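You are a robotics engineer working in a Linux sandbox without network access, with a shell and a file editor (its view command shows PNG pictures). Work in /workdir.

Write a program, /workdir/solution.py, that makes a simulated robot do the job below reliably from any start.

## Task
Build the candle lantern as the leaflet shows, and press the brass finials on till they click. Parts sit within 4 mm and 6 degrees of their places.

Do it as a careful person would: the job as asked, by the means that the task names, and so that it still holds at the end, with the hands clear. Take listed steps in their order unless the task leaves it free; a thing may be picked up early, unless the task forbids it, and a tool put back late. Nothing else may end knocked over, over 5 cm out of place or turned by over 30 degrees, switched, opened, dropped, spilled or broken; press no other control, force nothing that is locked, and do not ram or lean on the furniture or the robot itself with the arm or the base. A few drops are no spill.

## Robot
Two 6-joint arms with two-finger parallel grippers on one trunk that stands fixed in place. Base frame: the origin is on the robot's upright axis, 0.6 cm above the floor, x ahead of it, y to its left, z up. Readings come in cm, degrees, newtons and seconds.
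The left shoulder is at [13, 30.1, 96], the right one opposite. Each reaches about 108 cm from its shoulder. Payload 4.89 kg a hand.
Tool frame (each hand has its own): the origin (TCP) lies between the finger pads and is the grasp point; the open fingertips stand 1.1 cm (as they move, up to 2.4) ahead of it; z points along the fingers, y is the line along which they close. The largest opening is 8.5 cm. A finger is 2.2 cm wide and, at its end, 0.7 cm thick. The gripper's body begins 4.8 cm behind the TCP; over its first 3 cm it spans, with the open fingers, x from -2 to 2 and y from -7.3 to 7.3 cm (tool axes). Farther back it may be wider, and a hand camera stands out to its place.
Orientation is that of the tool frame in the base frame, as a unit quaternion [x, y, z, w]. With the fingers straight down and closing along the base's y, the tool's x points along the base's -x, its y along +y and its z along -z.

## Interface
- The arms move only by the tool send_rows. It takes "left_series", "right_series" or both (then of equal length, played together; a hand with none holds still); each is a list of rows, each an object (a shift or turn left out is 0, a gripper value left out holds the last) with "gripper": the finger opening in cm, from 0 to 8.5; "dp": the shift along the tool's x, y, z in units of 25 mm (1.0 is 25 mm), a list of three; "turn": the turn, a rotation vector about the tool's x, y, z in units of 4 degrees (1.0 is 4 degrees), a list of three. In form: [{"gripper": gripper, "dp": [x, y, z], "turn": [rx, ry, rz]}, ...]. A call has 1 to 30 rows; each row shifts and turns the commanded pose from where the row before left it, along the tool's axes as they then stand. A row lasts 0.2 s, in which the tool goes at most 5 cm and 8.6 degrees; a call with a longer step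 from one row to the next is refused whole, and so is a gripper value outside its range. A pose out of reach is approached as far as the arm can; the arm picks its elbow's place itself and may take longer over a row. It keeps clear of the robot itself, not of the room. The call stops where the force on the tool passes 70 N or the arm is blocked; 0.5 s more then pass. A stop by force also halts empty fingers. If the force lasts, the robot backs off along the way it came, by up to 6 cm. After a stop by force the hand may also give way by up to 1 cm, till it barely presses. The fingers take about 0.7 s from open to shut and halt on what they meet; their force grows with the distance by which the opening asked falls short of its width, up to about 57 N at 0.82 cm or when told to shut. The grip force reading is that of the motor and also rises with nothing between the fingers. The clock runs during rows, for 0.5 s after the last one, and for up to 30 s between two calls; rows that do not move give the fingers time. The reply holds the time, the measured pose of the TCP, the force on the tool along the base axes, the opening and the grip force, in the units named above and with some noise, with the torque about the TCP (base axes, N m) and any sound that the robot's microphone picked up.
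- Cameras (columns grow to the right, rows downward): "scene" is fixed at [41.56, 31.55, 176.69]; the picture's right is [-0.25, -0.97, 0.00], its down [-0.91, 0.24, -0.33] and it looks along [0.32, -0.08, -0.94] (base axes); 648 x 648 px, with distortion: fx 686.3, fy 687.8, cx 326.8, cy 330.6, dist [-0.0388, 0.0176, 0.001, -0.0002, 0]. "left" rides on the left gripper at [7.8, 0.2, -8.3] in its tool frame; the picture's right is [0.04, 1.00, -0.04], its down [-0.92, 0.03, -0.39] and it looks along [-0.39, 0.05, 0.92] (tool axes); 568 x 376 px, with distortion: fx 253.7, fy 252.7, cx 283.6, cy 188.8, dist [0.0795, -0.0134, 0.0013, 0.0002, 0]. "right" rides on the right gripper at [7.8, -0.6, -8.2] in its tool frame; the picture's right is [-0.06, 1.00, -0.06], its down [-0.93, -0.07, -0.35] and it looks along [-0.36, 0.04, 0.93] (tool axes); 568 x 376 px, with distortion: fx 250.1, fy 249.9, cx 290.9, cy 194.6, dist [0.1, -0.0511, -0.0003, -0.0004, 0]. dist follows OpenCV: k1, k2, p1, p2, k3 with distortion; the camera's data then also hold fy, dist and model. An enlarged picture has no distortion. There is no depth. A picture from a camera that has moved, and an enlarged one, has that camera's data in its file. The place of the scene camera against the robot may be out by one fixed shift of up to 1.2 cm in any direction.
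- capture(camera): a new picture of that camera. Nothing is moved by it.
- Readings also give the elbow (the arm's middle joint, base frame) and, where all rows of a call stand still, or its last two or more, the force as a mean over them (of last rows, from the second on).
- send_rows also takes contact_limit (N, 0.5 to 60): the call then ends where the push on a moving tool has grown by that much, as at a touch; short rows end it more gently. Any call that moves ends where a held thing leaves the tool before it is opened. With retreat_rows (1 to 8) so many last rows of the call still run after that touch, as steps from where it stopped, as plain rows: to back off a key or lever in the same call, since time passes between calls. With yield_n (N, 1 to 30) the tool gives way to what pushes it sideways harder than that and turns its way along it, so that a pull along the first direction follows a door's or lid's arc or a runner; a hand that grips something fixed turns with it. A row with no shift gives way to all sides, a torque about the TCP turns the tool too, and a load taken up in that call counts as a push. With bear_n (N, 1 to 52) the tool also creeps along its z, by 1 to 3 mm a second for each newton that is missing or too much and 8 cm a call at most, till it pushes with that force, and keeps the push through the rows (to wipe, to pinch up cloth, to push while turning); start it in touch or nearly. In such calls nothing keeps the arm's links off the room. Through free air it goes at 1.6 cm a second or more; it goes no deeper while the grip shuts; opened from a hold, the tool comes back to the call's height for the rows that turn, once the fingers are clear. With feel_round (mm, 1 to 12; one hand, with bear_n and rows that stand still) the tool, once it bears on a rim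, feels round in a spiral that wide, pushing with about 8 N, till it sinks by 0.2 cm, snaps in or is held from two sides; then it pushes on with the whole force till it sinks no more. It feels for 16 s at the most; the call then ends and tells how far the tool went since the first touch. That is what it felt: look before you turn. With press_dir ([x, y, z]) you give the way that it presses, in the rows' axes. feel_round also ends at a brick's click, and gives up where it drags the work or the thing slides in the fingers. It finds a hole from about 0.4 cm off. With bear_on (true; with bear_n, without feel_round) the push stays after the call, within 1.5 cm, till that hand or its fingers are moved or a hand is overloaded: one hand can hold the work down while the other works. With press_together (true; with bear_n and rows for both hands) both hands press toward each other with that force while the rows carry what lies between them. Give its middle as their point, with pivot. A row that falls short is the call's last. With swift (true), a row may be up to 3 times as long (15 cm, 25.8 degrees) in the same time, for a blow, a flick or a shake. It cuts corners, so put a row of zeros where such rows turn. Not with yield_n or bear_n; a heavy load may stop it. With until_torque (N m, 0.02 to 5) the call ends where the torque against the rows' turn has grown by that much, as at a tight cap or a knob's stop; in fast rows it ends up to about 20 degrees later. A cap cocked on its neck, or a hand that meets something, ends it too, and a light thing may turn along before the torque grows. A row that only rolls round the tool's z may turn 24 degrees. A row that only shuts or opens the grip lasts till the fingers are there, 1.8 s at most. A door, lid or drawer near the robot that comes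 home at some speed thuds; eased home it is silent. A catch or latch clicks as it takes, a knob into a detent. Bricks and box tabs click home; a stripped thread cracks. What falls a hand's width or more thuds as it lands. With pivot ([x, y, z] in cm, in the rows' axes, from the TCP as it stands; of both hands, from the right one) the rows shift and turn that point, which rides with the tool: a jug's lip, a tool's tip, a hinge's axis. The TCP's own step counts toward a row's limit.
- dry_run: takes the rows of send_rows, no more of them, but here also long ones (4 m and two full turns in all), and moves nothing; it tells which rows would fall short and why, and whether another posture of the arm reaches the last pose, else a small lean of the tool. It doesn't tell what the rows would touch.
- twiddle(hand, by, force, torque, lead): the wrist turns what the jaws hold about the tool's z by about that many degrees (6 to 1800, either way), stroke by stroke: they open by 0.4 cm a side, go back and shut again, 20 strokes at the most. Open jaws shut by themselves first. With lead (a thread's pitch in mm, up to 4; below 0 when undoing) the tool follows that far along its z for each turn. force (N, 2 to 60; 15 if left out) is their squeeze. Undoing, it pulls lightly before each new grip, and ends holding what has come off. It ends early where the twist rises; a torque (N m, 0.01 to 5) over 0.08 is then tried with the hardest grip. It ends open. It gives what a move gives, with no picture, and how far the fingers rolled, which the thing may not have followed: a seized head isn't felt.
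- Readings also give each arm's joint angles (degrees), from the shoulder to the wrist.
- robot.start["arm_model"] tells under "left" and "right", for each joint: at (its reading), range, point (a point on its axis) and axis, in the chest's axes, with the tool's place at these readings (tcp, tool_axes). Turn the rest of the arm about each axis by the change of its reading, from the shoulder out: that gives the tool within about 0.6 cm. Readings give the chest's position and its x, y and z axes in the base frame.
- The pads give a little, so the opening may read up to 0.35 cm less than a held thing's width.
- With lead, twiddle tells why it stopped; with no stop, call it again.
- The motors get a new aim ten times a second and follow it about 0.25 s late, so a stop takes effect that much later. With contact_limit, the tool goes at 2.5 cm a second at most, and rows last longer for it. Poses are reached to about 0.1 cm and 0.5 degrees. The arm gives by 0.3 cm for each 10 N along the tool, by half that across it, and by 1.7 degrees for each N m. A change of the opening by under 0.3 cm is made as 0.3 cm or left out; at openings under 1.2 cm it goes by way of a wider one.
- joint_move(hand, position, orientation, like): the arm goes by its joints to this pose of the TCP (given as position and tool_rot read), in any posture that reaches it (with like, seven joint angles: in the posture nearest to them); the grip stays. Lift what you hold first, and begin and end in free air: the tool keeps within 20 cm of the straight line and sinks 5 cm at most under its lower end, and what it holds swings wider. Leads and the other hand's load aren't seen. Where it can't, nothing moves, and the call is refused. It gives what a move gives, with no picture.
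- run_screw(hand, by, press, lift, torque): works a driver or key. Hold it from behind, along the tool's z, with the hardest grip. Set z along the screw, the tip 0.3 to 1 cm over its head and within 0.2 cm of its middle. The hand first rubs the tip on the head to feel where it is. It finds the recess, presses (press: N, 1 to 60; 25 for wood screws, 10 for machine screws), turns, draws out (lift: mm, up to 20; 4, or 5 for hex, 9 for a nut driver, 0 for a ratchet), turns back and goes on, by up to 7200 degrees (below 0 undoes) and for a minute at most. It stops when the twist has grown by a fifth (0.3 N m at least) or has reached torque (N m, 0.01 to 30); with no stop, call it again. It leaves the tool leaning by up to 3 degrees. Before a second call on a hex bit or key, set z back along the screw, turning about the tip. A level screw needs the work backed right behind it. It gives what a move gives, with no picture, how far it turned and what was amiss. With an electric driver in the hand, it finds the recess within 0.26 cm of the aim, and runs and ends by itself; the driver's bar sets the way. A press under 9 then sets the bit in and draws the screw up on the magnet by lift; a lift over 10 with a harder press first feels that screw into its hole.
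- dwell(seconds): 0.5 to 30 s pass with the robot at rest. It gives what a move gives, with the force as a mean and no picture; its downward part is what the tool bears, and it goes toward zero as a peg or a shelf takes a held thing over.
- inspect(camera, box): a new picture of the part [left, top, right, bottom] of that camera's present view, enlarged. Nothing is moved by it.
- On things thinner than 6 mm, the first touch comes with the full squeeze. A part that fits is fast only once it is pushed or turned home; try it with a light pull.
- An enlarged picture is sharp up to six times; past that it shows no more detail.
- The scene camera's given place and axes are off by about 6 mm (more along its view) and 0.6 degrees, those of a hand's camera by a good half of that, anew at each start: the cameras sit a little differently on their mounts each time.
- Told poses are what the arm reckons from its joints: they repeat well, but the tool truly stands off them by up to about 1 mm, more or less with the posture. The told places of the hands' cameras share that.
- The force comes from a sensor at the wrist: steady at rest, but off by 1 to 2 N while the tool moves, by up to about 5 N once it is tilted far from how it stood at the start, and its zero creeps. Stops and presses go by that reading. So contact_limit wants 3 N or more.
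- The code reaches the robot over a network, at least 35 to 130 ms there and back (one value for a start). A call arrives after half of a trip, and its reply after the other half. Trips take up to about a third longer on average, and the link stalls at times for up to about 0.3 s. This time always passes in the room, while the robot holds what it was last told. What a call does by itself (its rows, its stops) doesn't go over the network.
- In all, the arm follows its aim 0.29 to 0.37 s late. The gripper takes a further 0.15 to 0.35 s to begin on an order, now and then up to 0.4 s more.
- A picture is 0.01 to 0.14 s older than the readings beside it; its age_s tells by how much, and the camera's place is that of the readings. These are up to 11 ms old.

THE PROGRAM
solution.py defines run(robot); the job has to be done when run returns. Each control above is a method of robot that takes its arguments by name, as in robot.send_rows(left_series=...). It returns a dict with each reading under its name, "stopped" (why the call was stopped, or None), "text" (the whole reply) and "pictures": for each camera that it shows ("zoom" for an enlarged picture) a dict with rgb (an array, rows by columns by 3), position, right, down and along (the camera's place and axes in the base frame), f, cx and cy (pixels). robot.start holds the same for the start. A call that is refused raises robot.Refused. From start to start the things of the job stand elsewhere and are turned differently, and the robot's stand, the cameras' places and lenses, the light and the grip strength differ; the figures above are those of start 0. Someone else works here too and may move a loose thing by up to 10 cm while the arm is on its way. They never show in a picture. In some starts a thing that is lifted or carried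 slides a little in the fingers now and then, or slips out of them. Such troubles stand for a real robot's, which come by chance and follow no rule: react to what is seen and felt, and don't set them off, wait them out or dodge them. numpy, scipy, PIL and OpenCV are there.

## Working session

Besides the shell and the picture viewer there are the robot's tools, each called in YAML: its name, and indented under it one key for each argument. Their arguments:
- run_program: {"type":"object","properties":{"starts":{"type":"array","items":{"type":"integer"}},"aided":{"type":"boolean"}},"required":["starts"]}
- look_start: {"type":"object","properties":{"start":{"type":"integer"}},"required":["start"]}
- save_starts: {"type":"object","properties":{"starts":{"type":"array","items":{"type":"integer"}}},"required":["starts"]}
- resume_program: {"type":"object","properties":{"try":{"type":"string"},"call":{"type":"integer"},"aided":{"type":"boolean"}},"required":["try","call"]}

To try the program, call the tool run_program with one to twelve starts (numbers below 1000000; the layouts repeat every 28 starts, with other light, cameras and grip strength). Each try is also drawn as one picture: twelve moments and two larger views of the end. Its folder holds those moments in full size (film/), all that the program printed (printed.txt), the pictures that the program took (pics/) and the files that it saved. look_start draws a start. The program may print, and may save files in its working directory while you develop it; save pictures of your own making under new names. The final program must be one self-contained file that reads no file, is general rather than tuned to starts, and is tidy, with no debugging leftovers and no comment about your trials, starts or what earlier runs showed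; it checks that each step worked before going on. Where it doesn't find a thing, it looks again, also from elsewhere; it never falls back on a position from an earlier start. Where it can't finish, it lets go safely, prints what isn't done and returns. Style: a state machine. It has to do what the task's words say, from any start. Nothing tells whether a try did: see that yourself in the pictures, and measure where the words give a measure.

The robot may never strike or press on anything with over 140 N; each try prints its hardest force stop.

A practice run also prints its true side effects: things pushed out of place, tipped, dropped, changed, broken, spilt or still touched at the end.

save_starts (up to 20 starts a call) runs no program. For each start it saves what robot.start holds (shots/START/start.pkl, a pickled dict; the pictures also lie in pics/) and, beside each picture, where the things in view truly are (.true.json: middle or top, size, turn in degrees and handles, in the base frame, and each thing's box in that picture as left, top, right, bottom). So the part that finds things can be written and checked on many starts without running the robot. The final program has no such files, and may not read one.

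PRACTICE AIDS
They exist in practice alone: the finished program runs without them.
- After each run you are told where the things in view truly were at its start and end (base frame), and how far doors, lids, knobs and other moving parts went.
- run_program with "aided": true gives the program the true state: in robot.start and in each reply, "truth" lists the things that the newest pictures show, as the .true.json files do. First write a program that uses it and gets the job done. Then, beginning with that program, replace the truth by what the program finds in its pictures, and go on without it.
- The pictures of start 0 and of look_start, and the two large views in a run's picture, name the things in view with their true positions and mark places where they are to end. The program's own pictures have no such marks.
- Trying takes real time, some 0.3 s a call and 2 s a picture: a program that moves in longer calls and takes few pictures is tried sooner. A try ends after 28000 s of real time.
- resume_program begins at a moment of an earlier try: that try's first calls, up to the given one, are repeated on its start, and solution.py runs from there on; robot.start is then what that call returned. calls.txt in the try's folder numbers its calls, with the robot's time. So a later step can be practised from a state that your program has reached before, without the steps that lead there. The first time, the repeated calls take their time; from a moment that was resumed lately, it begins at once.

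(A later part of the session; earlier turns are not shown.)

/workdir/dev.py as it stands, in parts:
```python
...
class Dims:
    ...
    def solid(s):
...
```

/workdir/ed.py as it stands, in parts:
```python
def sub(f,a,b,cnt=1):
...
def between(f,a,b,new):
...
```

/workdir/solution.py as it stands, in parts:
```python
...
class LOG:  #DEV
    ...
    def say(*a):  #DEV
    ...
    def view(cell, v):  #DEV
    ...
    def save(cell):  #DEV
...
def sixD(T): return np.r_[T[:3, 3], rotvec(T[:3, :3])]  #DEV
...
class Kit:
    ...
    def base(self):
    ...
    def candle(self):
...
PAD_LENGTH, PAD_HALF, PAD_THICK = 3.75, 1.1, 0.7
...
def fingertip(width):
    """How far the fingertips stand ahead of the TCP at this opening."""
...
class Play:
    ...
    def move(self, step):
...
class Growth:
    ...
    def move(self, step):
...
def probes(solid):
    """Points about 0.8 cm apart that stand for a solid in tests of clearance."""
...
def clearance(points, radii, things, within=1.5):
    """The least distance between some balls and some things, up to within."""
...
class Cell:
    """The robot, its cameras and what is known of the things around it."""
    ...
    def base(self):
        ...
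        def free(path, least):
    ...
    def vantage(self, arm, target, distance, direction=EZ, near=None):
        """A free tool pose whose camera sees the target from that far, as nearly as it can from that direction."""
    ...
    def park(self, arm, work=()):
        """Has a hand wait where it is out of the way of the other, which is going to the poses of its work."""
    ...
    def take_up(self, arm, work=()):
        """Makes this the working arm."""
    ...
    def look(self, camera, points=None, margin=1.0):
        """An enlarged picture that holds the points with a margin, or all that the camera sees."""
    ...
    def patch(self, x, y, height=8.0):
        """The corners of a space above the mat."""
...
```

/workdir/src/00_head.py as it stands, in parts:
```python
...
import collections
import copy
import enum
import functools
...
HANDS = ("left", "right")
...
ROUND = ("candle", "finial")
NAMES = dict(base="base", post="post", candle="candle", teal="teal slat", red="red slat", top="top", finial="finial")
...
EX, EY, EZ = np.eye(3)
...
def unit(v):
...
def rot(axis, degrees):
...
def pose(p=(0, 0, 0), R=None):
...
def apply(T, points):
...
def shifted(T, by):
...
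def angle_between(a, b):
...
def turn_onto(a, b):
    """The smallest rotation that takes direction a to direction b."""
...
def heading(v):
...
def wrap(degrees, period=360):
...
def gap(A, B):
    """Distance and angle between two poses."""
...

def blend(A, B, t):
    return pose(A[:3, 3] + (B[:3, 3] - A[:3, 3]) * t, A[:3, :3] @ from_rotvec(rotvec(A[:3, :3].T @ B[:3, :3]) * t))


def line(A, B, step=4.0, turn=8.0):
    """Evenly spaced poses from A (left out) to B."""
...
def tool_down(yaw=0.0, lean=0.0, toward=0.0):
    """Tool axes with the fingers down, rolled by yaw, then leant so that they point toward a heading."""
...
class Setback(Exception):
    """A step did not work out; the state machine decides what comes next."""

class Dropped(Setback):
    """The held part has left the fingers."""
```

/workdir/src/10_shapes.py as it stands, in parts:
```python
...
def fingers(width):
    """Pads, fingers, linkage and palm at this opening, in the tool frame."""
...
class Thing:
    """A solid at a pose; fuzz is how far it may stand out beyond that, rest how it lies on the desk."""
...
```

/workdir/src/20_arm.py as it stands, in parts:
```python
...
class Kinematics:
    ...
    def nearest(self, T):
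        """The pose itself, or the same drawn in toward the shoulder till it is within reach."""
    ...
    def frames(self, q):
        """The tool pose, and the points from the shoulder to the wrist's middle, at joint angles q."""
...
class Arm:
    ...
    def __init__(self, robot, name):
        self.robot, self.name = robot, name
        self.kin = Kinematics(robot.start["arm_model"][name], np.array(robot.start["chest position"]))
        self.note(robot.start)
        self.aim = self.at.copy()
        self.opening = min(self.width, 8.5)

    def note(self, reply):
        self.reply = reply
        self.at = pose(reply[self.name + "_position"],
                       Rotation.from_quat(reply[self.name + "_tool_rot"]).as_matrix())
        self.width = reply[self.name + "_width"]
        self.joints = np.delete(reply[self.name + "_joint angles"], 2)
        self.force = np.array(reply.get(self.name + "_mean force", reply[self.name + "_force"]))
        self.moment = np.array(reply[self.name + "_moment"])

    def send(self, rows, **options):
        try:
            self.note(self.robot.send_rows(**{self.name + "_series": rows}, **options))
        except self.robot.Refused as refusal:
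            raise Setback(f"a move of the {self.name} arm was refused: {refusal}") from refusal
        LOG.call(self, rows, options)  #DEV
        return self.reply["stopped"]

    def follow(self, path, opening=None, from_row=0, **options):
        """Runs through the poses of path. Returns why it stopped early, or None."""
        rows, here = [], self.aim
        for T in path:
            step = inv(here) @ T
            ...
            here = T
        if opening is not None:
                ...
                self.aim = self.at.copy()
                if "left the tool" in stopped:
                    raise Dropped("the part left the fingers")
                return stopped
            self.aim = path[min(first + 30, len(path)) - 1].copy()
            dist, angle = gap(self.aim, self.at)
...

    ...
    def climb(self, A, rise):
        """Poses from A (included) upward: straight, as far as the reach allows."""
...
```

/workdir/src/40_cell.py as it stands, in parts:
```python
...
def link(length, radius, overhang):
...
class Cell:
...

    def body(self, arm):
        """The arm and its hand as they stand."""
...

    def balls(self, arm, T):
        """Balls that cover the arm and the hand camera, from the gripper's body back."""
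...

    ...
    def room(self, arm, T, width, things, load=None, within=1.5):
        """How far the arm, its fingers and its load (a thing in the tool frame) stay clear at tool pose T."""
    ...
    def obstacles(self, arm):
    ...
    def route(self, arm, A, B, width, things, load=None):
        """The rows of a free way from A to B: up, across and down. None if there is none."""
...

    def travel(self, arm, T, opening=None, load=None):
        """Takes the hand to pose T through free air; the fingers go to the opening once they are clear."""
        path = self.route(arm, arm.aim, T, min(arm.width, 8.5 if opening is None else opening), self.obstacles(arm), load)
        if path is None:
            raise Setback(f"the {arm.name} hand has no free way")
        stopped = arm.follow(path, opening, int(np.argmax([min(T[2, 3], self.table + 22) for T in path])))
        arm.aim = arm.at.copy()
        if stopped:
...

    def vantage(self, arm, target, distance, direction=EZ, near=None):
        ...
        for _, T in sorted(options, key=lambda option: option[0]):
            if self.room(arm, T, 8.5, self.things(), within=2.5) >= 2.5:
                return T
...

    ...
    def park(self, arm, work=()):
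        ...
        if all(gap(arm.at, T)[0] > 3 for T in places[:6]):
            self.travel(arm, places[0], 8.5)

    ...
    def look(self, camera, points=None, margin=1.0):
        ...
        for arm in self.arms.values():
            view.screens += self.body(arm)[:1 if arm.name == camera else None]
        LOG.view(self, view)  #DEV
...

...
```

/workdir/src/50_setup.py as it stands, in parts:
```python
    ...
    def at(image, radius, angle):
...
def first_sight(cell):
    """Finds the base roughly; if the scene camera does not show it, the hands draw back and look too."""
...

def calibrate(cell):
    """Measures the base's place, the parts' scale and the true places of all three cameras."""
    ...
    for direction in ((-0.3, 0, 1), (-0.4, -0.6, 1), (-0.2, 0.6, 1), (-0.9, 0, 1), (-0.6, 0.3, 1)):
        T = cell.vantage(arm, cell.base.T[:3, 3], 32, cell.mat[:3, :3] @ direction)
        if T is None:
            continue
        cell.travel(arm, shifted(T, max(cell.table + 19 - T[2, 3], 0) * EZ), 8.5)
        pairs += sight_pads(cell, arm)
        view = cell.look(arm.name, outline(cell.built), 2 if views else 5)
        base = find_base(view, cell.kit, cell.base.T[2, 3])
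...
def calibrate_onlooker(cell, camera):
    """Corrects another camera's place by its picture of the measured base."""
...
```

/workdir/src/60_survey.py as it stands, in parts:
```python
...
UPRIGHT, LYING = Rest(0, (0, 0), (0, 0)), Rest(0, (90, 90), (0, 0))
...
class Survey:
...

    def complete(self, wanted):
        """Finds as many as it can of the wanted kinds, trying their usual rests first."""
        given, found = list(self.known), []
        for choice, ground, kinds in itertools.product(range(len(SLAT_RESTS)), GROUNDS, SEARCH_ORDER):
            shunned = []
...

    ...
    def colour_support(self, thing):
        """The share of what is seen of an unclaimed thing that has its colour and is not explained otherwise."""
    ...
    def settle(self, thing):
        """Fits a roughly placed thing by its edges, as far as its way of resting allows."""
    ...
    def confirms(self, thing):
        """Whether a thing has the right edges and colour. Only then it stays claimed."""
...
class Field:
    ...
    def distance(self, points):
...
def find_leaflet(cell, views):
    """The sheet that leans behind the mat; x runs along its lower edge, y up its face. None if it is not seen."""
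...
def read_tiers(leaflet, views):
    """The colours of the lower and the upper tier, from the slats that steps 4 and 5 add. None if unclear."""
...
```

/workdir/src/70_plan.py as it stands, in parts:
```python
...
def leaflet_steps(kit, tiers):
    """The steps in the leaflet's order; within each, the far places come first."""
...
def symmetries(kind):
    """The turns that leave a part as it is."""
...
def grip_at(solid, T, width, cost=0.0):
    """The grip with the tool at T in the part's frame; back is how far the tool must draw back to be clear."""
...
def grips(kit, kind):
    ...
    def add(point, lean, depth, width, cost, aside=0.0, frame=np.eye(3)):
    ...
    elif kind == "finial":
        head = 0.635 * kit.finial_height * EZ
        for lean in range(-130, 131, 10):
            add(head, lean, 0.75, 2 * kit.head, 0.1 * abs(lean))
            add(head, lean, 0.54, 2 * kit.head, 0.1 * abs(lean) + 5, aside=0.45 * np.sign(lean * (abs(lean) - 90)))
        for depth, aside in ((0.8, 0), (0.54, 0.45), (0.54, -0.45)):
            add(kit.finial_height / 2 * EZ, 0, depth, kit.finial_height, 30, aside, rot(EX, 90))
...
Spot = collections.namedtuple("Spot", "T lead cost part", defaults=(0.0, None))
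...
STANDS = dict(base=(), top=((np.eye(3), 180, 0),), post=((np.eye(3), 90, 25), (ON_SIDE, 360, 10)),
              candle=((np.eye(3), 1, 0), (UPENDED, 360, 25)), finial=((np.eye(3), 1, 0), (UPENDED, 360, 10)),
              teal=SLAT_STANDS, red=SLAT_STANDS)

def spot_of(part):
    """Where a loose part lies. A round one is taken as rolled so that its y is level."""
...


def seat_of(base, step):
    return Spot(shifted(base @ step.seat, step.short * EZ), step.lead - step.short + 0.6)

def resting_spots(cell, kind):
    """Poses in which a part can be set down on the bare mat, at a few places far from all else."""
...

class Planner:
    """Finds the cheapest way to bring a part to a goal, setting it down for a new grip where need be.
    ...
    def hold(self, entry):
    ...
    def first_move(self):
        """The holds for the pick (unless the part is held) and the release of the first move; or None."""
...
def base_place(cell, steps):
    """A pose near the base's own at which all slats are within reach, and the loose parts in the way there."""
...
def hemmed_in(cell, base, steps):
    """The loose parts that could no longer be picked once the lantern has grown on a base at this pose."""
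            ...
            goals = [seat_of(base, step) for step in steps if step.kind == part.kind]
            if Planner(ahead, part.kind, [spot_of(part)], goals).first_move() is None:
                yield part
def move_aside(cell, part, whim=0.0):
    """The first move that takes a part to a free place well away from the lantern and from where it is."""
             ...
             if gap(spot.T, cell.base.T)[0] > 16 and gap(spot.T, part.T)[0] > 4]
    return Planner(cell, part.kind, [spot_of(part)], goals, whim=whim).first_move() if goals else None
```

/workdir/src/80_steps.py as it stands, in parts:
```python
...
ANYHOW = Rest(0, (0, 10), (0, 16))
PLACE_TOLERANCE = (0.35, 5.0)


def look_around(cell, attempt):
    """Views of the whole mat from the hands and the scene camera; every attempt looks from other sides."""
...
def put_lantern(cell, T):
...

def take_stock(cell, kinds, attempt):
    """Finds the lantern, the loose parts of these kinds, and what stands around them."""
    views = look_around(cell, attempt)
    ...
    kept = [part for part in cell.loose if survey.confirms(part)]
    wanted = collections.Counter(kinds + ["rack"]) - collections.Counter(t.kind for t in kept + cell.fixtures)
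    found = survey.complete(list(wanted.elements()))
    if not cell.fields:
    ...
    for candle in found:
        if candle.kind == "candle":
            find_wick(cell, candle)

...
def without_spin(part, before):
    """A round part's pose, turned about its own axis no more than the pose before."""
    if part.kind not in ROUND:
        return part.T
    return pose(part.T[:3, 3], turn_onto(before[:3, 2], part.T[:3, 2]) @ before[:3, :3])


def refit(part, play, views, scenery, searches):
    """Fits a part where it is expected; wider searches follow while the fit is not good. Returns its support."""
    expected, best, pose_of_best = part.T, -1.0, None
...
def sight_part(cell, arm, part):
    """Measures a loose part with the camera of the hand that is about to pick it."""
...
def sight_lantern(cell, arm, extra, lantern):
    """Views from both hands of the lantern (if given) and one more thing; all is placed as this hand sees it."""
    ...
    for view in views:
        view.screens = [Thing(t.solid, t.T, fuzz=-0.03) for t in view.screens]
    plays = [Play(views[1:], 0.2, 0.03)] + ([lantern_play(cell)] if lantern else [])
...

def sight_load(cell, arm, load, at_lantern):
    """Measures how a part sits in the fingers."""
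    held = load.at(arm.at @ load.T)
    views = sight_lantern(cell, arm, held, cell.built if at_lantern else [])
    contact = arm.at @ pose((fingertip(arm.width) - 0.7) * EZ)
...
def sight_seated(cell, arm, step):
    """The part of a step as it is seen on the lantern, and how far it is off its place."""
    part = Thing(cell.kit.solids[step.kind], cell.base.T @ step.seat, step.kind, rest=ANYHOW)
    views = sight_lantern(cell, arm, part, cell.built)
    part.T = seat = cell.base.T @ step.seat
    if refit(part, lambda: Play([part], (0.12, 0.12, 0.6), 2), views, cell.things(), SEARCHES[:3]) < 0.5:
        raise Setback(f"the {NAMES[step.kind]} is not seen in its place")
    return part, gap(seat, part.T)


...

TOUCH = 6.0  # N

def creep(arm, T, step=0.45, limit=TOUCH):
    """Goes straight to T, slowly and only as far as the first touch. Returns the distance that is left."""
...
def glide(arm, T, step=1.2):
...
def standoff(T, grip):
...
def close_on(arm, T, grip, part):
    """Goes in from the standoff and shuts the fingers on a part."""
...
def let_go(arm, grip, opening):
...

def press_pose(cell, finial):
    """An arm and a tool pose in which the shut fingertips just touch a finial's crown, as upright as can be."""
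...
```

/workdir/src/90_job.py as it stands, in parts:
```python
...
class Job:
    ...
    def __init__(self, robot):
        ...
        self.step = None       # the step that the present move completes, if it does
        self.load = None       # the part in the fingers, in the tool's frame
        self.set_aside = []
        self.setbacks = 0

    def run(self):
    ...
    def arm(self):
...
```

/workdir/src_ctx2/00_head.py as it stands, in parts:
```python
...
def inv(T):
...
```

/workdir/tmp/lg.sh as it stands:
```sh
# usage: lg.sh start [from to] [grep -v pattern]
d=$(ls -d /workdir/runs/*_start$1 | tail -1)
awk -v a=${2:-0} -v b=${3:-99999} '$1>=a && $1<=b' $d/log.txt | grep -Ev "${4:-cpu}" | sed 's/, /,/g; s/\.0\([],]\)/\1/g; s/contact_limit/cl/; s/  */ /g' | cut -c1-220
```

```bash
cd /workdir && bash tmp/lg.sh 0 30 62; echo ...; bash tmp/lg.sh 0 254 266
```

```text
30 44 > right 14 [57,-7.4,109.1] w 8.53 F [-1.2,-1.9,-1.5] 
33 44 stock 0 [('top',[-10.7,-13.8,4.4],(0.84,1608,0.88)),('candle',[5.5,14.2,3.8],(0.86,649,0.57)),('post',[3.8,22.7,6.6],(0.88,874,0.54)),('post',[-2.4,22.7,6.6],(0.83,884,0.55)),('post',[3.8,28.4,6.6],(0.84,770,0.49))
34 44 wick scene [0.01,0.11,0.23,0.25]
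34 44 move left post [0.16,1.1] [0,1.8] [-7,54,52,105,90,-11] [5,59,42,100,90,2] [0,0,7.98,0,180,0]
35 77 > left 17 [89,39.12,92.54] w 3.36 F [-0.6,0.1,0.2] 
36 77 refit post 0.25 [0.95,177] [0.02,0.01,-0.04,0.07,0.07,0.28]
37 78 > left 1 [89.11,39.08,92.55] w 3.36 F [-0.5,0.4,0] 
38 82 > left 13 {'cl': 6.0} [89.1,39.08,86.65] w 3.36 F [-0.2,-0.1,-0.2] 
39 83 > left 1 [89.11,39.08,86.66] w 2.29 F [-0.2,-0.2,0.1] 
40 85 > left 4 [89.11,39.09,89.05] w 2.29 F [-0.3,-0.1,-0.5] 
41 89 > left 15 [89.36,21.19,91.06] w 2.29 F [0.1,0.2,0] 
43 89 lantern 0.92 0.93 pads [0.72,92] [0.69,108] [0.03,0.05,-0.3,-0.01] [-0.02,0,-0.04,0.02]
43 89 refit post 0.25 [0.92,179] [0.86,226] [-0.04,0.01,-0.03,-0.01,0.3,0.18]
44 90 > left 2 [89.26,21.29,89.1] w 2.29 F [-0.1,-0.1,-0.1] 
45 92 > left 6 {'cl': 6.0} [89.32,21.27,88.36] w 2.29 F [-0.3,-0.2,-0.7] {'stopped': "stopped in row 5 (left hand): TOUCH; the commanded pose now lies on the row's line,as far along 
46 94 > left 6 {'cl': 15.0} [89.3,21.28,86.86] w 2.29 F [-0.2,-0.1,2.6] 
46 94 put [-0.03,0.01,0.05] [0.05,0.31]
47 95 > left 1 [89.3,21.27,86.75] w 4.07 F [-0.3,-0,0.5] 
48 97 > left 6 [89.31,21.25,92.55] w 4.07 F [-0.3,0.2,-0.2] 
50 97 lantern 0.94 0.92 pads [0.89,206] [0.72,182] [0.04,0.02,-0.31,-0.01] [0,0,-0.03,-0.02]
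50 97 refit post 0.25 [0.91,177] [0.87,279] [-0.01,-0.02,0.04,-0.13,0.09,-0.13]
50 97 move left post [10.11,1.1] [10,1.8] [-13,41,79,129,88,-15] [12,56,49,116,92,9] [-0.19,0,7.96,0,170,0]
51 101 > left 13 [82.03,45.11,92.41] w 3.36 F [-0.2,0.2,-0.1] 
52 101 refit post 0.25 [0.94,163] [0,-0,-0.05,-0.03,0.05,-0.35]
53 102 > left 1 [82.04,45.13,92.3] w 3.36 F [-0.5,0.1,-0.1] 
54 106 > left 13 {'cl': 6.0} [83.07,45.06,86.54] w 3.36 F [-0.2,0.2,0.2] 
55 107 > left 1 [83.07,45.06,86.54] w 2.29 F [-0.5,-0.1,0.1] 
56 109 > left 4 [83.06,45.05,88.89] w 2.29 F [-0.4,-0.4,-0.8] 
57 114 > left 21 [88.69,11.4,90.81] w 2.29 F [-0.6,0,-0.2] 
59 114 lantern 0.92 0.9 pads [0.74,89] [0.81,108] [0.03,0.03,-0.22,-0] [0.02,-0,0.03,-0.01]
59 114 refit post 0.25 [0.76,178] [0.72,213] [0.05,0.02,-0.06,0.3,-0.05,-0.07]
59 114 refit post 0.5 [0.9,178] [0.85,222] [-0,-0,-0.42,0.12,0.57,-0.38]
60 116 > left 2 [88.6,11.44,89.32] w 2.29 F [-0.4,0,-0.3] 
61 118 > left 6 {'cl': 6.0} [88.63,11.43,87.12] w 2.29 F [-0.6,-0.1,1.4] 
61 118 put [0.02,-0.01,0] [0.03,0.38]
62 119 > left 1 [88.62,11.44,87.04] w 4.07 F [-0.4,0,0.3] 
...
254 468 > left 3 [84.16,16.58,97.64] w 3.15 F [-0.3,0,0.3] 
256 468 lantern 0.77 0.89 pads [0.99,161] [0.73,185] [0.03,0.04,-0.19,-0.01] [0.01,-0.01,0.03,0.07]
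256 468 refit top 0.25 [0.82,300] [0.84,300] [-0.01,0.01,0.01,0.02,-0.07,-0.12]
256 468 move left finial [48.19,1.8] [40,1.8] [22,50,80,111,135,-65] [-6,46,72,135,53,-64] [-1.53,0,2.65,0,140,0]
257 471 > right 3 [55.62,-19.19,112.85] w 8.53 F [-0.6,-1,-1.3] 
258 476 > left 20 [69.37,18.31,80.74] w 3.76 F [1.3,-2.1,-1.4] 
259 476 refit finial 0.25 [1,71] [0.13,-0,0.07,-0.05,0.71,0]
260 477 > left 1 [69.48,18.29,80.77] w 3.76 F [1.3,-2.2,-1.5] 
261 479 > left 6 {'cl': 6.0} [69.62,20.02,79.19] w 3.76 F [1.3,-1.9,-1.7] 
262 480 > left 1 [69.62,20.01,79.2] w 1.95 F [1.1,-2.1,-1.6] 
263 482 > left 3 [69.63,20.03,80.83] w 1.95 F [1.2,-2.2,-2.8] 
264 488 > left 27 [88.72,22.67,94.68] w 1.95 F [-1,1,1.4] 
266 488 lantern 0.84 0.88 pads [0.79,152] [0.75,154] [0.07,-0.01,-0.16,-0.01] [-0.04,0.04,-0.04,-0.04]
266 488 refit finial 0.25 [0.63,70] [0.6,45] [0.13,-0.03,-0.07,0.08,-1.29,-0]
266 488 refit finial 0.5 [0.93,67] [0.97,39] [0.11,-0.02,-0.29,-0.95,-3.19,-0]
```

```bash
cd /workdir && rm -rf src_ctx2 && cp -r src src_ctx3 && cat > tmp/e1.py <<'EOF'
exec(open('ed.py').read())
# ---- arm
sub('20_arm.py','''        self.note(robot.start)
''','''        self.load = None  # the part in the fingers, in the tool's frame
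        self.clicks = 0
        self.note(robot.start)
''')
sub('20_arm.py','''        self.moment = np.array(reply[self.name + "_moment"])
''','''        self.clicks += any(sound in str(reply.get("heard")) for sound in ("snap", "click"))
''')
sub('20_arm.py','''                if "left the tool" in stopped:
                    raise Dropped("the part left the fingers")
''','''                if "left the tool" in stopped:
                    self.load = None
                    raise Setback("the part slipped out of the fingers")
''')
sub('00_head.py','''

class Dropped(Setback):
    """The held part has left the fingers."""
''','')
# ---- cell
between('40_cell.py','    def body(self, arm):','    def balls(','''    def hand(self, arm):
        """The fingers as they stand, and what they hold."""
        held = [] if arm.load is None else [arm.load.at(arm.at @ arm.load.T)]
        return [Thing(fingers(round(min(arm.width, 8.5), 1)), arm.at, fuzz=0.08)] + held

    def body(self, arm):
        """The arm and its hand as they stand."""
        things = self.hand(arm) + [Thing(link(14, 4.6, 0), arm.at @ pose(-24.5 * EZ)),
                                   Thing(link(3, 2.6, 0), arm.at @ self.mounts[arm.name] @ pose(-4 * EZ))]
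        joints = arm.kin.frames(arm.joints)[1]
        for a, b, radius in zip(joints, joints[1:], self.LINK_RADII):
            things.append(Thing(link(round(np.linalg.norm(b - a)), radius, 6), pose(a, turn_onto(EZ, b - a))))
        return things

''')
sub('40_cell.py','''    def travel(self, arm, T, opening=None, load=None):
        """Takes the hand to pose T through free air; the fingers go to the opening once they are clear."""
        path = self.route(arm, arm.aim, T, min(arm.width, 8.5 if opening is None else opening), self.obstacles(arm), load)
        if path is None:
            raise Setback(f"the {arm.name} hand has no free way")
        stopped = arm.follow(path, opening, int(np.argmax([min(T[2, 3], self.table + 22) for T in path])))
''','''    def travel(self, arm, T, opening=8.5):
        """Takes the hand to pose T through free air; empty fingers go to the opening once they are clear."""
        path = self.route(arm, arm.aim, T, min(arm.width, opening), self.obstacles(arm), arm.load)
        if path is None:
            raise Setback(f"the {arm.name} hand has no free way")
        clear = int(np.argmax([min(T[2, 3], self.table + 22) for T in path]))
        stopped = arm.follow(path, None if arm.load else opening, clear)
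''')
sub('40_cell.py','self.room(arm, T, 8.5, self.things(), within=2.5) >= 2.5','self.room(arm, T, 8.5, self.things(), arm.load, 2.5) >= 2.5')
sub('40_cell.py','self.travel(arm, places[0], 8.5)','self.travel(arm, places[0])')
sub('40_cell.py','view.screens += self.body(arm)[:1 if arm.name == camera else None]','view.screens += self.hand(arm) if arm.name == camera else self.body(arm)')
sub('50_setup.py','* EZ), 8.5)\n        pairs +=','* EZ))\n        pairs +=')
EOF
python3 tmp/e1.py; cat ed.py; grep -n "8.5)" src/80_steps.py; sed -n '/def between/,$p' ed.py; grep -n "def balls" -B3 -A2 src/40_cell.py
```

```text
def sub(f,a,b,cnt=1):
    f='/workdir/src/'+f if not f.startswith('/') else f
    s=open(f).read(); assert a in s,(f,a); open(f,'w').write(s.replace(a,b,cnt))
def between(f,a,b,new):
    f='/workdir/src/'+f if not f.startswith('/') else f
    s=open(f).read(); i=s.index(a); j=s.index(b,i) if b else len(s); open(f,'w').write(s[:i]+new+s[j:])
23:                    cell.travel(arm, T, 8.5)
95:        cell.travel(arm, T, 8.5)
def between(f,a,b,new):
    f='/workdir/src/'+f if not f.startswith('/') else f
    s=open(f).read(); i=s.index(a); j=s.index(b,i) if b else len(s); open(f,'w').write(s[:i]+new+s[j:])
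78-            things.append(Thing(link(round(np.linalg.norm(b - a)), radius, 6), pose(a, turn_onto(EZ, b - a))))
79-        return things
80-
81:    def balls(self, arm, T):
82-        """Balls that cover the arm and the hand camera, from the gripper's body back."""
83-        points = [apply(T, [-13.5 * EZ, -17 * EZ, -20.5 * EZ, -26 * EZ, (5, 0, -11.3),
```

```bash
cd /workdir && cat > tmp/e2.py <<'EOF'
exec(open('ed.py').read())
sub('00_head.py','import copy\n','import contextlib\nimport copy\n')
sub('00_head.py','''def blend(A, B, t):''','''def alike(A, B, distance, angle):
    return bool(np.less(gap(A, B), (distance, angle)).all())


def blend(A, B, t):''')
sub('20_arm.py','''        return self.reply["stopped"]

''','''        stopped = self.reply["stopped"]
        if self.load and ("left the tool" in str(stopped) or self.width < self.opening + 0.12):
            self.load, self.aim = None, self.at.copy()
            raise Setback("the part slipped out of the fingers")
        return stopped

''')
sub('20_arm.py','''                if "left the tool" in stopped:
                    self.load = None
                    raise Setback("the part slipped out of the fingers")
''','')
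# ---- planning
sub('70_plan.py','''        head = 0.635 * kit.finial_height * EZ
        for lean in range(-130, 131, 10):
            add(head, lean, 0.75, 2 * kit.head, 0.1 * abs(lean))
            add(head, lean, 0.54, 2 * kit.head, 0.1 * abs(lean) + 5, aside=0.45 * np.sign(lean * (abs(lean) - 90)))
''','''        for lean, (depth, aside) in itertools.product(range(-130, 131, 10), ((0.8, 0), (0.6, 0), (0.55, 0.45))):
            add((kit.finial_height - kit.head) * EZ, lean, depth, 2 * kit.head,
                0.1 * abs(lean) + 20 * (0.8 - depth) + 10 * aside, aside * np.sign(lean * (abs(lean) - 90)))
''')
between('70_plan.py','def spot_of(part):','def seat_of(','''def spot_of(cell, part):
    """Where a loose part lies. A round one is taken as rolled so that its y is level."""
    R, points = part.T[:3, :3], apply(part.T, probes(part.solid))
    if part.kind in ROUND:
        R = rot(EZ, heading(R[:, 2])) @ rot(EY, angle_between(R[:, 2], EZ))
    leads = [2.4 if part.kind == "post" else 1.7]
    leads += [rise + 0.9 for rise in np.arange(0, 14, 0.6) if clearance(points + rise * EZ, 0.0, cell.built, 0.3) < 0.3]
    return Spot(pose(part.T[:3, 3], R), max(leads), 0.0, part)


''')
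between('70_plan.py','def resting_spots(cell, kind):','class Planner:','''def bare_places(cell, kind):
    """A few places on the mat with room for such a part, as far from all else as can be."""
    corners = cell.ground[-1].solid.vertices[:, :2]
    low, high = corners.min(0), corners.max(0)
    grid = np.array([(x, y, 0.9) for x in np.arange(low[0], high[0]) for y in np.arange(low[1], high[1])])
    points = apply(cell.mat, grid)
    room = np.min([t.solid.distance(apply(inv(t.T), points), 12) for t in cell.things()]
                  + [field.distance(points) for field in cell.fields]
                  + [np.minimum(grid[:, :2] - low, high - grid[:, :2]).min(1) + 0.5], axis=0)
    needed = dict(top=8.5, post=6.5, finial=2.5).get(kind, 4.8)
    for _ in range(6):
        best = np.argmax(np.where(room < needed, -np.inf, room.clip(0, needed + 2) - 0.1 * grid[:, 0]))
        if room[best] < needed:
            return
        room[np.linalg.norm(points - points[best], axis=1) < 9] = 0
        yield np.r_[points[best, :2], cell.table]


def resting(solid, R, place):
    """The pose in which a solid, turned by R, has its middle over a place and its lowest point level with it."""
    return pose(place - np.r_[(R @ solid.centre)[:2], (solid.vertices @ R[2]).min()], R)


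def resting_spots(cell, kind):
    """Poses in which a part can be set down on the bare mat."""
    return [Spot(resting(cell.kit.solids[kind], rot(EZ, yaw) @ turn, place), 1.5, cost)
            for place in bare_places(cell, kind) for turn, headings, cost in STANDS[kind]
            for yaw in range(0, headings, 30)]


''')
sub('70_plan.py','[spot_of(part)], goals).first_move() is None','[spot_of(ahead, part)], goals).first_move() is None')
sub('70_plan.py','[spot_of(part)], goals, whim','[spot_of(cell, part)], goals, whim')
# ---- steps
sub('80_steps.py','cell.travel(arm, T, 8.5)','cell.travel(arm, T)',9)
sub('80_steps.py','PLACE_TOLERANCE = (0.35, 5.0)\n','')
sub('80_steps.py','''    wanted = collections.Counter(kinds + ["rack"]) - collections.Counter(t.kind for t in kept + cell.fixtures)
''','''    held = [arm.load for arm in cell.arms.values() if arm.load]
    wanted = collections.Counter(kinds + ["rack"]) - collections.Counter(t.kind for t in kept + held + cell.fixtures)
''')
sub('80_steps.py','[Thing(t.solid, t.T, fuzz=-0.03) for t in view.screens]','[Thing(t.solid, t.T, fuzz=-0.03) for t in view.screens if not t.kind]')
sub('80_steps.py','''def sight_load(cell, arm, load, at_lantern):
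    """Measures how a part sits in the fingers."""
    held = load.at(arm.at @ load.T)
''','''def sight_load(cell, arm, at_lantern):
    """Measures how the part sits in the fingers."""
    load = arm.load
    held = load.at(arm.at @ load.T)
''')
sub('80_steps.py','''as it is seen on the lantern, and how far it is off its place."""''','''as it is seen on the lantern."""''')
sub('80_steps.py','''    part.T = seat = cell.base.T @ step.seat
''','''    part.T = cell.base.T @ step.seat
''')
sub('80_steps.py','''    return part, gap(seat, part.T)
''','''    return part


def is_seated(part, seat):
    return any(alike(seat @ turn, without_spin(part, seat), 0.35, 5) for turn in symmetries(part.kind))
''')
between('80_steps.py','def press_pose(',None,'''def lift_clear(cell, arm):
    """Feels its way straight up, till the hand is above all parts."""
    arm.aim = arm.at.copy()
    rise = cell.table + 22 - arm.at[2, 3]
    if rise > 0.5:
        arm.follow(arm.climb(arm.aim, rise)[1:], contact_limit=2.5 * TOUCH)


def set_down(cell, arm):
    """Lowers the load onto a bare place of the mat till it touches, however it sits in the fingers, and lets go."""
    load, things = arm.load, cell.obstacles(arm)
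    turns = [arm.at[:3, :3]] + [tool_down(yaw) for yaw in range(0, 360, 45)]
    for place, R in itertools.product(bare_places(cell, load.kind), turns):
        T = resting(load.solid, R @ load.T[:3, :3], place + 5 * EZ) @ inv(load.T)
        if (cell.room(arm, shifted(T, -5 * EZ), arm.width, things) > -0.3
                and cell.route(arm, arm.aim, T, arm.width, things, load)):
            cell.travel(arm, T)
            break
    creep(arm, shifted(arm.aim, (cell.table - arm.aim[2, 3]) * EZ))
    arm.load = None
    arm.grip(arm.width + 2)
    lift_clear(cell, arm)


def press_pose(cell, finial, whim):
    """An arm and a tool pose in which the shut fingertips just touch a finial's crown, as upright as can be."""
    crown, options = apply(finial.T, cell.kit.finial_height * EZ), []
    for arm in cell.arms.values():
        outward = heading(crown - arm.kin.origin)
        for lean, side, roll in itertools.product(range(0, 41, 5), (0, -25, 25), (0, 90, -90, 180)):
            R = tool_down(outward + side + roll, lean, outward + side)
            edge = -unit(R[2] * (1, 1, 0)) * (PAD_HALF - 0.1, PAD_THICK - 0.1, 0) * min(lean / 15, 1)
            T = pose(crown - R @ (edge + fingertip(0) * EZ), R)
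            strain = arm.kin.strain(np.array([T, shifted(T, 2.5 * EZ)])).max()
            options.append((strain + lean + 0.1 * gap(arm.at, T)[0] + whim * cell.random.random(), arm, T))
    for cost, arm, T in sorted(options, key=lambda option: option[0]):
        if cost < np.inf and cell.room(arm, shifted(T, -0.5 * EZ), 0, cell.things(but=finial)) > 0.3:
            return arm, T
    raise Setback("no hand can press this finial")


def press_home(arm, T):
    """Pushes straight down from above T, harder and harder till it clicks. Returns whether it did."""
    above = shifted(T, 1.0 * EZ)
    glide(arm, above)
    arm.follow([above] * 2)
    zero, clicks = arm.force, arm.clicks
    way = unit(-EZ - 0.5 * T[2, 2] * T[:3, 2])  # the arm gives most along the tool
    creep(arm, shifted(T, -1.2 * EZ), 0.3)
    for _ in range(14):
        push = arm.force - zero
        LOG.say('press', push, arm.at[:3, 3] - T[:3, 3])  #DEV
        if arm.clicks > clicks or push[2] > HARDEST_PRESS or gap(arm.at, T)[0] > 0.7:
            break
        deeper = shifted(arm.aim, 0.35 * way + 0.01 * push * (1, 1, 0))
        arm.follow(line(arm.aim, deeper, 0.2) + [deeper] * 2, contact_limit=4 * TOUCH)
    glide(arm, arm.kin.nearest(shifted(T, 2.5 * EZ)))
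    return arm.clicks > clicks
''')
sub('80_steps.py','TOUCH = 6.0  # N','TOUCH, HARDEST_PRESS = 6.0, 52.0  # N')
sub('50_setup.py','def calibrate(cell):','def calibrate(cell, attempt):')
sub('50_setup.py','cell.mat[:3, :3] @ direction)','cell.mat[:3, :3] @ rot(EZ, wrap(35 * attempt, 120)) @ direction)')
EOF
python3 tmp/e2.py && cat > src/90_job.py <<'EOF'


# ---------------------------------------------------------------- the job

class State(enum.Enum):
    """Each state is carried out by the method of Job with its name, which returns the next state."""
    CALIBRATE = enum.auto()
    READ_LEAFLET = enum.auto()
    SURVEY = enum.auto()
    PREPARE = enum.auto()
    PLAN = enum.auto()
    PICK = enum.auto()
    SLIDE = enum.auto()
    CARRY = enum.auto()
    PUT = enum.auto()
    CHECK = enum.auto()
    PRESS = enum.auto()
    RECOVER = enum.auto()
    REPLAN = enum.auto()
    SET_DOWN = enum.auto()
    FINISH = enum.auto()
    END = enum.auto()


class Job:
    """The state machine that builds the lantern."""

    PATIENCE = 6  # setbacks in a row
    PRESSES = 3   # tries to make one finial click

    def __init__(self, robot):
        self.cell = Cell(robot)
        self.todo = None       # the leaflet's steps that are left
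        self.unclicked = {}    # the finials that sit loose on their pegs, and how often each was pressed
        self.pick_hold = self.put_hold = None
        self.step = None       # the step that the present move completes, if it does
        self.set_aside = []
        self.setbacks = 0      # since a part last went in
        self.misses = 0        # since the last pick

    def run(self):
        state = State.CALIBRATE
        while state is not State.END:
            LOG.say(state.name, 'cpu', round(time.process_time()))  #DEV
            try:
                state = getattr(self, state.name.lower())()
            except Setback as setback:
                print(LOG.n, end=' '); LOG.say('SETBACK', setback)  #DEV
                print(f"{state.name.lower()}: {setback}")
                self.setbacks += 1
                state = State.RECOVER if self.setbacks <= self.PATIENCE else State.FINISH

    @property
    def arm(self):
        return self.put_hold.arm

    @property
    def holding(self):
        return any(arm.load for arm in self.cell.arms.values())

    @property
    def next_steps(self):
        return [step for step in self.todo if step.kind == self.todo[0].kind]

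    @property
    def whim(self):
        """After a setback, some chance enters the choice of grips, so that a bad one is not tried over and over."""
        return 8.0 * max(self.setbacks - 1, 0)

    def calibrate(self):
        cell = self.cell
        first_sight(cell)
        arm = calibrate(cell, self.setbacks)
        cell.park(arm)
        onlookers = ("scene", cell.other(arm).name)
        for camera in onlookers:
            if not calibrate_onlooker(cell, camera):
                raise Setback(f"the {camera} camera does not show the base")
        cell.onlookers, self.setbacks = onlookers, 0
        return State.READ_LEAFLET

    def read_leaflet(self):
        cell = self.cell
        views = look_at_leaflet(cell, self.setbacks)
        leaflet = find_leaflet(cell, views)
        tiers = leaflet and (read_tiers(leaflet, views[:1]) or read_tiers(leaflet, views))
        if not tiers:
            raise Setback("the leaflet could not be read")
        cell.fixtures = [leaflet]
        self.todo, self.setbacks = leaflet_steps(cell.kit, tiers), 0
        return State.SURVEY

    def survey(self):
        take_stock(self.cell, self.todo, self.setbacks)
        self.tick_off()
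        return State.REPLAN if self.holding else State.PREPARE

    def tick_off(self):
        """Counts a loose part as built in if it sits in one of the next places. Returns whether one does."""
        cell = self.cell
        for step, part in itertools.product(self.next_steps, cell.loose):
            if part.kind == step.kind and is_seated(part, cell.base.T @ step.seat):
                part.T = cell.base.T @ step.seat
                cell.loose.remove(part)
                cell.built.append(part)
                if part.kind == "finial":
                    self.unclicked[part] = 0
                self.todo, self.setbacks = [other for other in self.todo if other is not step], 0
                return True
        return False

    def prepare(self):
        """Before the first post goes in: draws the base within reach, and clears the parts that it would hem in."""
        cell = self.cell
        if len(cell.built) > 1:
            return State.PLAN
        place, in_way = base_place(cell, self.todo)
        for part in itertools.chain(in_way, hemmed_in(cell, place, self.todo)):
            if self.set_aside.count(part) < 3 and self.begin(move_aside(cell, part)):
                self.set_aside.append(part)
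                return State.PICK
        if place is not cell.base.T and not in_way:
            here = Spot(cell.base.T, 0.0, part=cell.base)
            if self.begin(Planner(cell, "base", [here], [Spot(place, 0.0)], whim=self.whim).first_move()):
                return State.PICK
        return State.PLAN

    def begin(self, move, step=None, goal=None):
        if move is not None:
            self.pick_hold, self.put_hold = move[0], move[-1]
            self.step = step if self.put_hold.spot is goal else None
            LOG.say('move', self.arm.name, move[0].spot.part and move[0].spot.part.kind, self.step and self.step.kind, *[(angle_between(h.T[:3, 2], -EZ), h.opening - h.grip.width) for h in move], *[self.arm.kin.joints(h.T).round() for h in move], sixD(move[0].grip.T))  #DEV
        return move is not None

    def begin_step(self, starts, held=None):
        """Looks for a way to bring a part to one of the next places."""
        for step in self.next_steps[:2 + self.setbacks]:
            goal = seat_of(self.cell.base.T, step)
            if self.begin(Planner(self.cell, step.kind, starts, [goal], held, self.whim).first_move(), step, goal):
                return True
        return False

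    def plan(self):
        """Plans the next move toward the leaflet's next step; a part that is in the way is dealt with first."""
        cell = self.cell
        if any(count < self.PRESSES for count in self.unclicked.values()):
            return State.PRESS
        if not self.todo:
            return State.FINISH
        kind = self.todo[0].kind
        strays = [part for part in cell.loose if lies_on_base(cell, part)]
        parts = [part for part in strays or cell.loose if part.kind == kind]
        if not parts and not strays:
            raise Setback(f"no {NAMES[kind]} is to be seen")
        if parts and self.begin_step([spot_of(cell, part) for part in parts]):
            return State.PICK

        def nearness(other):
            return min(np.linalg.norm(other.middle - part.middle) for part in parts + strays)

        for other in sorted(cell.loose, key=nearness):
            if (nearness(other) < 11 and other not in parts and self.set_aside.count(other) < 3
                    and self.begin(move_aside(cell, other, self.whim))):
                self.set_aside.append(other)
                return State.PICK
        raise Setback(f"there is no way to bring a {NAMES[kind]} to its place")

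    def pick(self):
        """Measures the part from close by, grips it and lifts it free."""
        cell, (arm, spot, grip, T, opening) = self.cell, self.pick_hold
        part, before = spot.part, spot.part.T
        cell.take_up(arm, [T, self.put_hold.T])
        cell.travel(arm, standoff(T, grip), opening)
        sight_part(cell, arm, part)
        T = part.T @ inv(before) @ T
        if not alike(T, self.pick_hold.T, 0.3, 4):
            return State.PREPARE
        close_on(arm, T, grip, part)
        if part is cell.base:
            return State.SLIDE
        cell.loose.remove(part)
        part.T = inv(arm.at) @ T @ inv(grip.T)
        arm.load, self.misses = part, 0
        glide(arm, shifted(T, spot.lead * EZ), 0.8)
        return State.CARRY

    def slide(self):
        """Draws the bare base over the mat."""
        arm, grip, start = self.arm, self.put_hold.grip, self.arm.at
        try:
            creep(arm, shifted(self.put_hold.T, (arm.aim[2, 3] - self.put_hold.T[2, 3]) * EZ), limit=2 * TOUCH)
        finally:
            put_lantern(self.cell, arm.at @ inv(start) @ self.cell.base.T)
            let_go(arm, grip, self.put_hold.opening)
        sight_part(self.cell, arm, self.cell.base)
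        return State.PLAN

    def target(self):
        """The tool pose that puts the load, as it sits in the fingers, at its spot."""
        arm, spot, grip, T, _ = self.put_hold
        now = seat_of(self.cell.base.T, self.step).T if self.step else spot.T
        return now @ inv(spot.T) @ T @ inv(grip.T) @ inv(arm.load.T)

    def carry(self):
        """Brings the load over its spot and measures it there."""
        cell, arm, lead = self.cell, self.arm, self.put_hold.spot.lead
        for _ in range(3):
            before = self.target()
            cell.travel(arm, arm.kin.nearest(shifted(before, (lead + 2) * EZ)))
            sight_load(cell, arm, self.step is not None)
            if not alike(self.put_hold.T, self.target(), 1.5, 8):
                return State.REPLAN
            if alike(before, self.target(), 0.6, 5):
                return State.PUT
        raise Setback(f"the {NAMES[arm.load.kind]} keeps sliding in the fingers")

    def put(self):
        """Lowers the load into its place, or onto the mat, and lets go."""
        cell, (arm, spot, grip, _, opening) = self.cell, self.put_hold
        part, T = arm.load, self.target()
        entry = shifted(T, spot.lead * EZ)
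        glide(arm, entry)
        if creep(arm, shifted(T, -0.05 * EZ)) > 0.4 and self.step:
            creep(arm, shifted(T, -0.05 * EZ), 0.3, 2.5 * TOUCH)
        LOG.say('put', arm.at[:3, 3] - T[:3, 3], gap(arm.at, T))  #DEV
        if arm.at[2, 3] - T[2, 3] > 0.55:
            glide(arm, entry)
            raise Setback(f"the {NAMES[part.kind]} did not go in")
        part.T, arm.load = arm.at @ part.T, None
        let_go(arm, grip, opening)
        if self.step:
            return State.CHECK
        part.T, part.rest = self.put_hold.T @ inv(grip.T), UPRIGHT
        cell.loose.append(part)
        return State.PREPARE

    def check(self):
        """Looks whether the part sits in its place; if not, it counts as loose again."""
        self.cell.loose.append(sight_seated(self.cell, self.arm, self.step))
        if not self.tick_off():
            raise Setback(f"the {NAMES[self.step.kind]} does not sit right")
        return State.PLAN

    def press(self):
        """Presses a finial home with the shut fingertips."""
        cell = self.cell
        finial = min(self.unclicked, key=self.unclicked.get)
        arm, T = press_pose(cell, finial, 10.0 * self.unclicked[finial])
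        self.unclicked[finial] += 1
        LOG.say('presser', arm.name, angle_between(T[:3, 2], -EZ), arm.kin.joints(T).round())  #DEV
        before = finial.middle
        cell.take_up(arm, [T])
        cell.travel(arm, shifted(T, 2.5 * EZ), 0)
        sight_lantern(cell, arm, finial, cell.built)
        if not press_home(arm, shifted(T, finial.middle - before)):
            raise Setback("the finial did not click")
        del self.unclicked[finial]
        return State.PLAN

    def recover(self):
        """Goes back as far as the setback calls for."""
        if not self.cell.onlookers:
            return State.CALIBRATE
        if self.todo is None:
            return State.READ_LEAFLET
        self.misses += 1
        if self.holding and self.misses == 1:
            return State.CARRY
        for arm in self.cell.arms.values():
            lift_clear(self.cell, arm)
        return State.SET_DOWN if self.holding and self.misses > 2 else State.SURVEY

    def replan(self):
        """Plans anew from the grip as it is now."""
        arm, load = self.arm, self.arm.load
        grip = grip_at(load.solid, inv(load.T), self.put_hold.grip.width)
        if load.kind == self.todo[0].kind and self.begin_step([], (arm, grip)):
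            self.cell.take_up(arm, [self.put_hold.T])
            return State.CARRY
        return State.SET_DOWN

    def set_down(self):
        set_down(self.cell, self.arm)
        return State.SURVEY

    def finish(self):
        """Lets go of what is held, takes the hands clear and tells what is not done."""
        cell = self.cell
        for arm in sorted(cell.arms.values(), key=lambda a: gap(a.at, cell.mat)[0]) if cell.built else ():
            with contextlib.suppress(Setback):
                if arm.load:
                    lift_clear(cell, arm)
                    set_down(cell, arm)
            with contextlib.suppress(Setback):
                lift_clear(cell, arm)
                cell.park(arm)
        if self.todo is None:
            print("Not done: no part of the lantern has been put in.")
            return State.END
        counts = collections.Counter(step.kind for step in self.todo)
        left = [f"{count} x {NAMES[kind]} not put in" for kind, count in counts.items()]
        left += [f"{len(self.unclicked)} x finial not heard to click"] * bool(self.unclicked)
        print(f"Not done: {', '.join(left)}." if left else "The lantern is built, and all four finials clicked.")
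        print('t', round(LOG.t), 'n', LOG.n, 'cpu', round(time.process_time()))  #DEV
        return State.END


def run(robot):
    job = Job(robot)  #DEV
    try: return job.run()  #DEV
    except Exception: return traceback.print_exc(file=sys.stdout)  #DEV
    finally: LOG.save(job.cell)  #DEV
    Job(robot).run()
EOF
cat > tmp/e3.py <<'EOF'
exec(open('ed.py').read())
sub('80_steps.py','''def look_around(cell, attempt):''','''def look_at_leaflet(cell, attempt):
    """Views of the space behind the mat; from the second attempt on, a hand also looks from nearer."""
    views = [cell.look("scene", cell.patch((9, 30), (-24, 24), 24), 0)] + [cell.look(hand) for hand in HANDS]
    if attempt:
        arm = cell.arms[HANDS[attempt % 2]]
        direction = cell.mat[:3, :3] @ (-1, 0.1 * attempt * arm.kin.side, 0.8)
        T = cell.vantage(arm, apply(cell.mat, (21, 0, 13)), 45, direction)
        if T is not None:
            cell.take_up(arm, [T])
            cell.travel(arm, T)
            views.insert(0, cell.look(arm.name))
            cell.park(arm)
    return views


def look_around(cell, attempt):''')
sub('80_steps.py','''def take_stock(cell, kinds, attempt):
    """Finds the lantern, the loose parts of these kinds, and what stands around them."""''','''def lodged(cell, steps):
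    """Parts as they would be had they dropped into the places of these steps, or got stuck on the way in."""
    return [Thing(cell.kit.solids[step.kind], shifted(cell.base.T @ step.seat, rise * EZ), step.kind, rest=ANYHOW)
            for step in steps for rise in np.arange(0, step.lead + 0.5, 0.8)]


def take_stock(cell, steps, attempt):
    """Finds the lantern, the loose parts for these steps, and what stands around them."""''')
sub('80_steps.py','''    wanted = collections.Counter(kinds + ["rack"]) - collections.Counter(t.kind for t in kept + held + cell.fixtures)
    found = survey.complete(list(wanted.elements()))
''','''    wanted = (collections.Counter([step.kind for step in steps] + ["rack"])
              - collections.Counter(t.kind for t in kept + held + cell.fixtures))
    hints = lodged(cell, [step for step in steps if step.kind == steps[0].kind]) if cell.fields else []
    found = survey.complete(list(wanted.elements()), hints)
''')
sub('80_steps.py','''        if candle.kind == "candle":
            find_wick''','''        if candle.kind == "candle" and candle not in hints:
            find_wick''')
sub('60_survey.py','''    def complete(self, wanted):
        """Finds as many as it can of the wanted kinds, trying their usual rests first."""
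        given, found = list(self.known), []
''','''    def complete(self, wanted, hints=()):
        """Finds as many as it can of the wanted kinds: the best of the hints first, then by their usual rests."""
        given, found = list(self.known), []
        hint = max((t for t in hints if t.kind in wanted), key=self.colour_support, default=None)
        if hint and self.colour_support(hint) > 0.2:
            self.settle(hint)
            found += [hint] * self.confirms(hint)
''')
sub('70_plan.py','''def seat_of(base, step):''','''def lies_on_base(cell, part):
    return abs(apply(inv(cell.base.T) @ part.T, part.solid.vertices)[:, :2]).max(1).min() < cell.kit.base_half - 0.5


def seat_of(base, step):''')
EOF
python3 tmp/e3.py; cat src/*.py > solution.py; python3 -m pyflakes solution.py 2>&1 | head; python3 -c "import ast;ast.parse(open('solution.py').read())"; cat tmp/plan.py; cat tmp/plan.sh
```

```text
python3.13: No module named pyflakes
from dev import *
def lean(T): return round(angle_between(T[:3,2],-EZ))
def do(mv):
    a,b=mv;p=a.spot.part;p.T=b.spot.T
    return f'{a.arm.name[0].upper()}{lean(a.T)}>{lean(b.T)}'
def sim(s,verbose=False):
    cell,tiers=found_cell(s);out=[];t0=time.time();worst=0;steps=leaflet_steps(cell.kit,tiers);aside=[]
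    for k in range(6):
        T,way=base_place(cell,steps)
        p=next(itertools.chain(way,hemmed_in(cell,T,steps)),None)
        if p is not None:
            mv=move_aside(cell,p);out.append('ASIDE-'+p.kind+(do(mv) if mv else 'FAIL'))
            if not mv: break
        elif T is not cell.base.T:
            out.append('BASE%.1f/%.0f'%gap(T,cell.base.T));mv=Planner(cell,'base',[spot_of(cell.base)],[Spot(T,0.0)]).first_move();out[-1]+=do(mv) if mv else 'FAIL';cell.base.T=T
        else: break
    for step in steps:
        txt=''
        for k in range(6):
            t1=time.time()
            goal=seat_of(cell.base.T,step);parts=[p for p in cell.loose if p.kind==step.kind]
            P=Planner(cell,step.kind,[spot_of(p) for p in parts],[goal]);mv=P.first_move()
            if mv is None:
                d=lambda o:min(np.linalg.norm(o.middle-p.middle) for p in parts)
                for o in sorted([o for o in cell.loose if o not in parts+aside and d(o)<11],key=d):
                    mv=move_aside(cell,o)
                    if mv: aside.append(o);txt+='(aside-'+o.kind+')';break
            worst=max(worst,time.time()-t1)
            if mv is None:
                txt+='FAIL(%s%s)'%('' if np.isfinite(P.costs[P.goals]).any() else 'goal','' if np.isfinite(P.costs[P.starts]).any() else 'start')
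                p=parts[0];break
            a,b=mv;p=a.spot.part;txt+=do(mv)
            o=cell.other(a.arm)
            if not [T for T in cell.watch_poses(o) if all(clearance(*cell.balls(a.arm,W),cell.bulk(o,T),4)>=4 for W in (a.T,b.T))]: txt+='NOPARK'
            if verbose: print(step.kind,txt,round(P.total),len(P.tested),round(time.time()-t1,1),round(a.opening-a.grip.width,1),round(b.opening-a.grip.width,1),a.arm.kin.joints(a.T).round(),a.arm.kin.joints(b.T).round())
            if b.spot is goal: break
        cell.loose.remove(p);p.T=cell.base.T@step.seat;cell.built.append(p)
        if verbose or txt.count('>')!=1 or 'A' in txt: out.append(step.kind[0]+':'+txt)
    print(s,round(time.time()-t0),round(worst),' '.join(out),flush=True)
a=sys.argv[1:]
for s in [int(x) for x in a if x!='v']: sim(s,'v' in a)
(timeout 570 ./py tmp/plan.py 0 1 2 3 4 5 6 7 8 > tmp/o1.txt & timeout 570 ./py tmp/plan.py 37 10 11 12 13 14 15 16 17 > tmp/o2.txt; wait); cat tmp/o1.txt tmp/o2.txt
```

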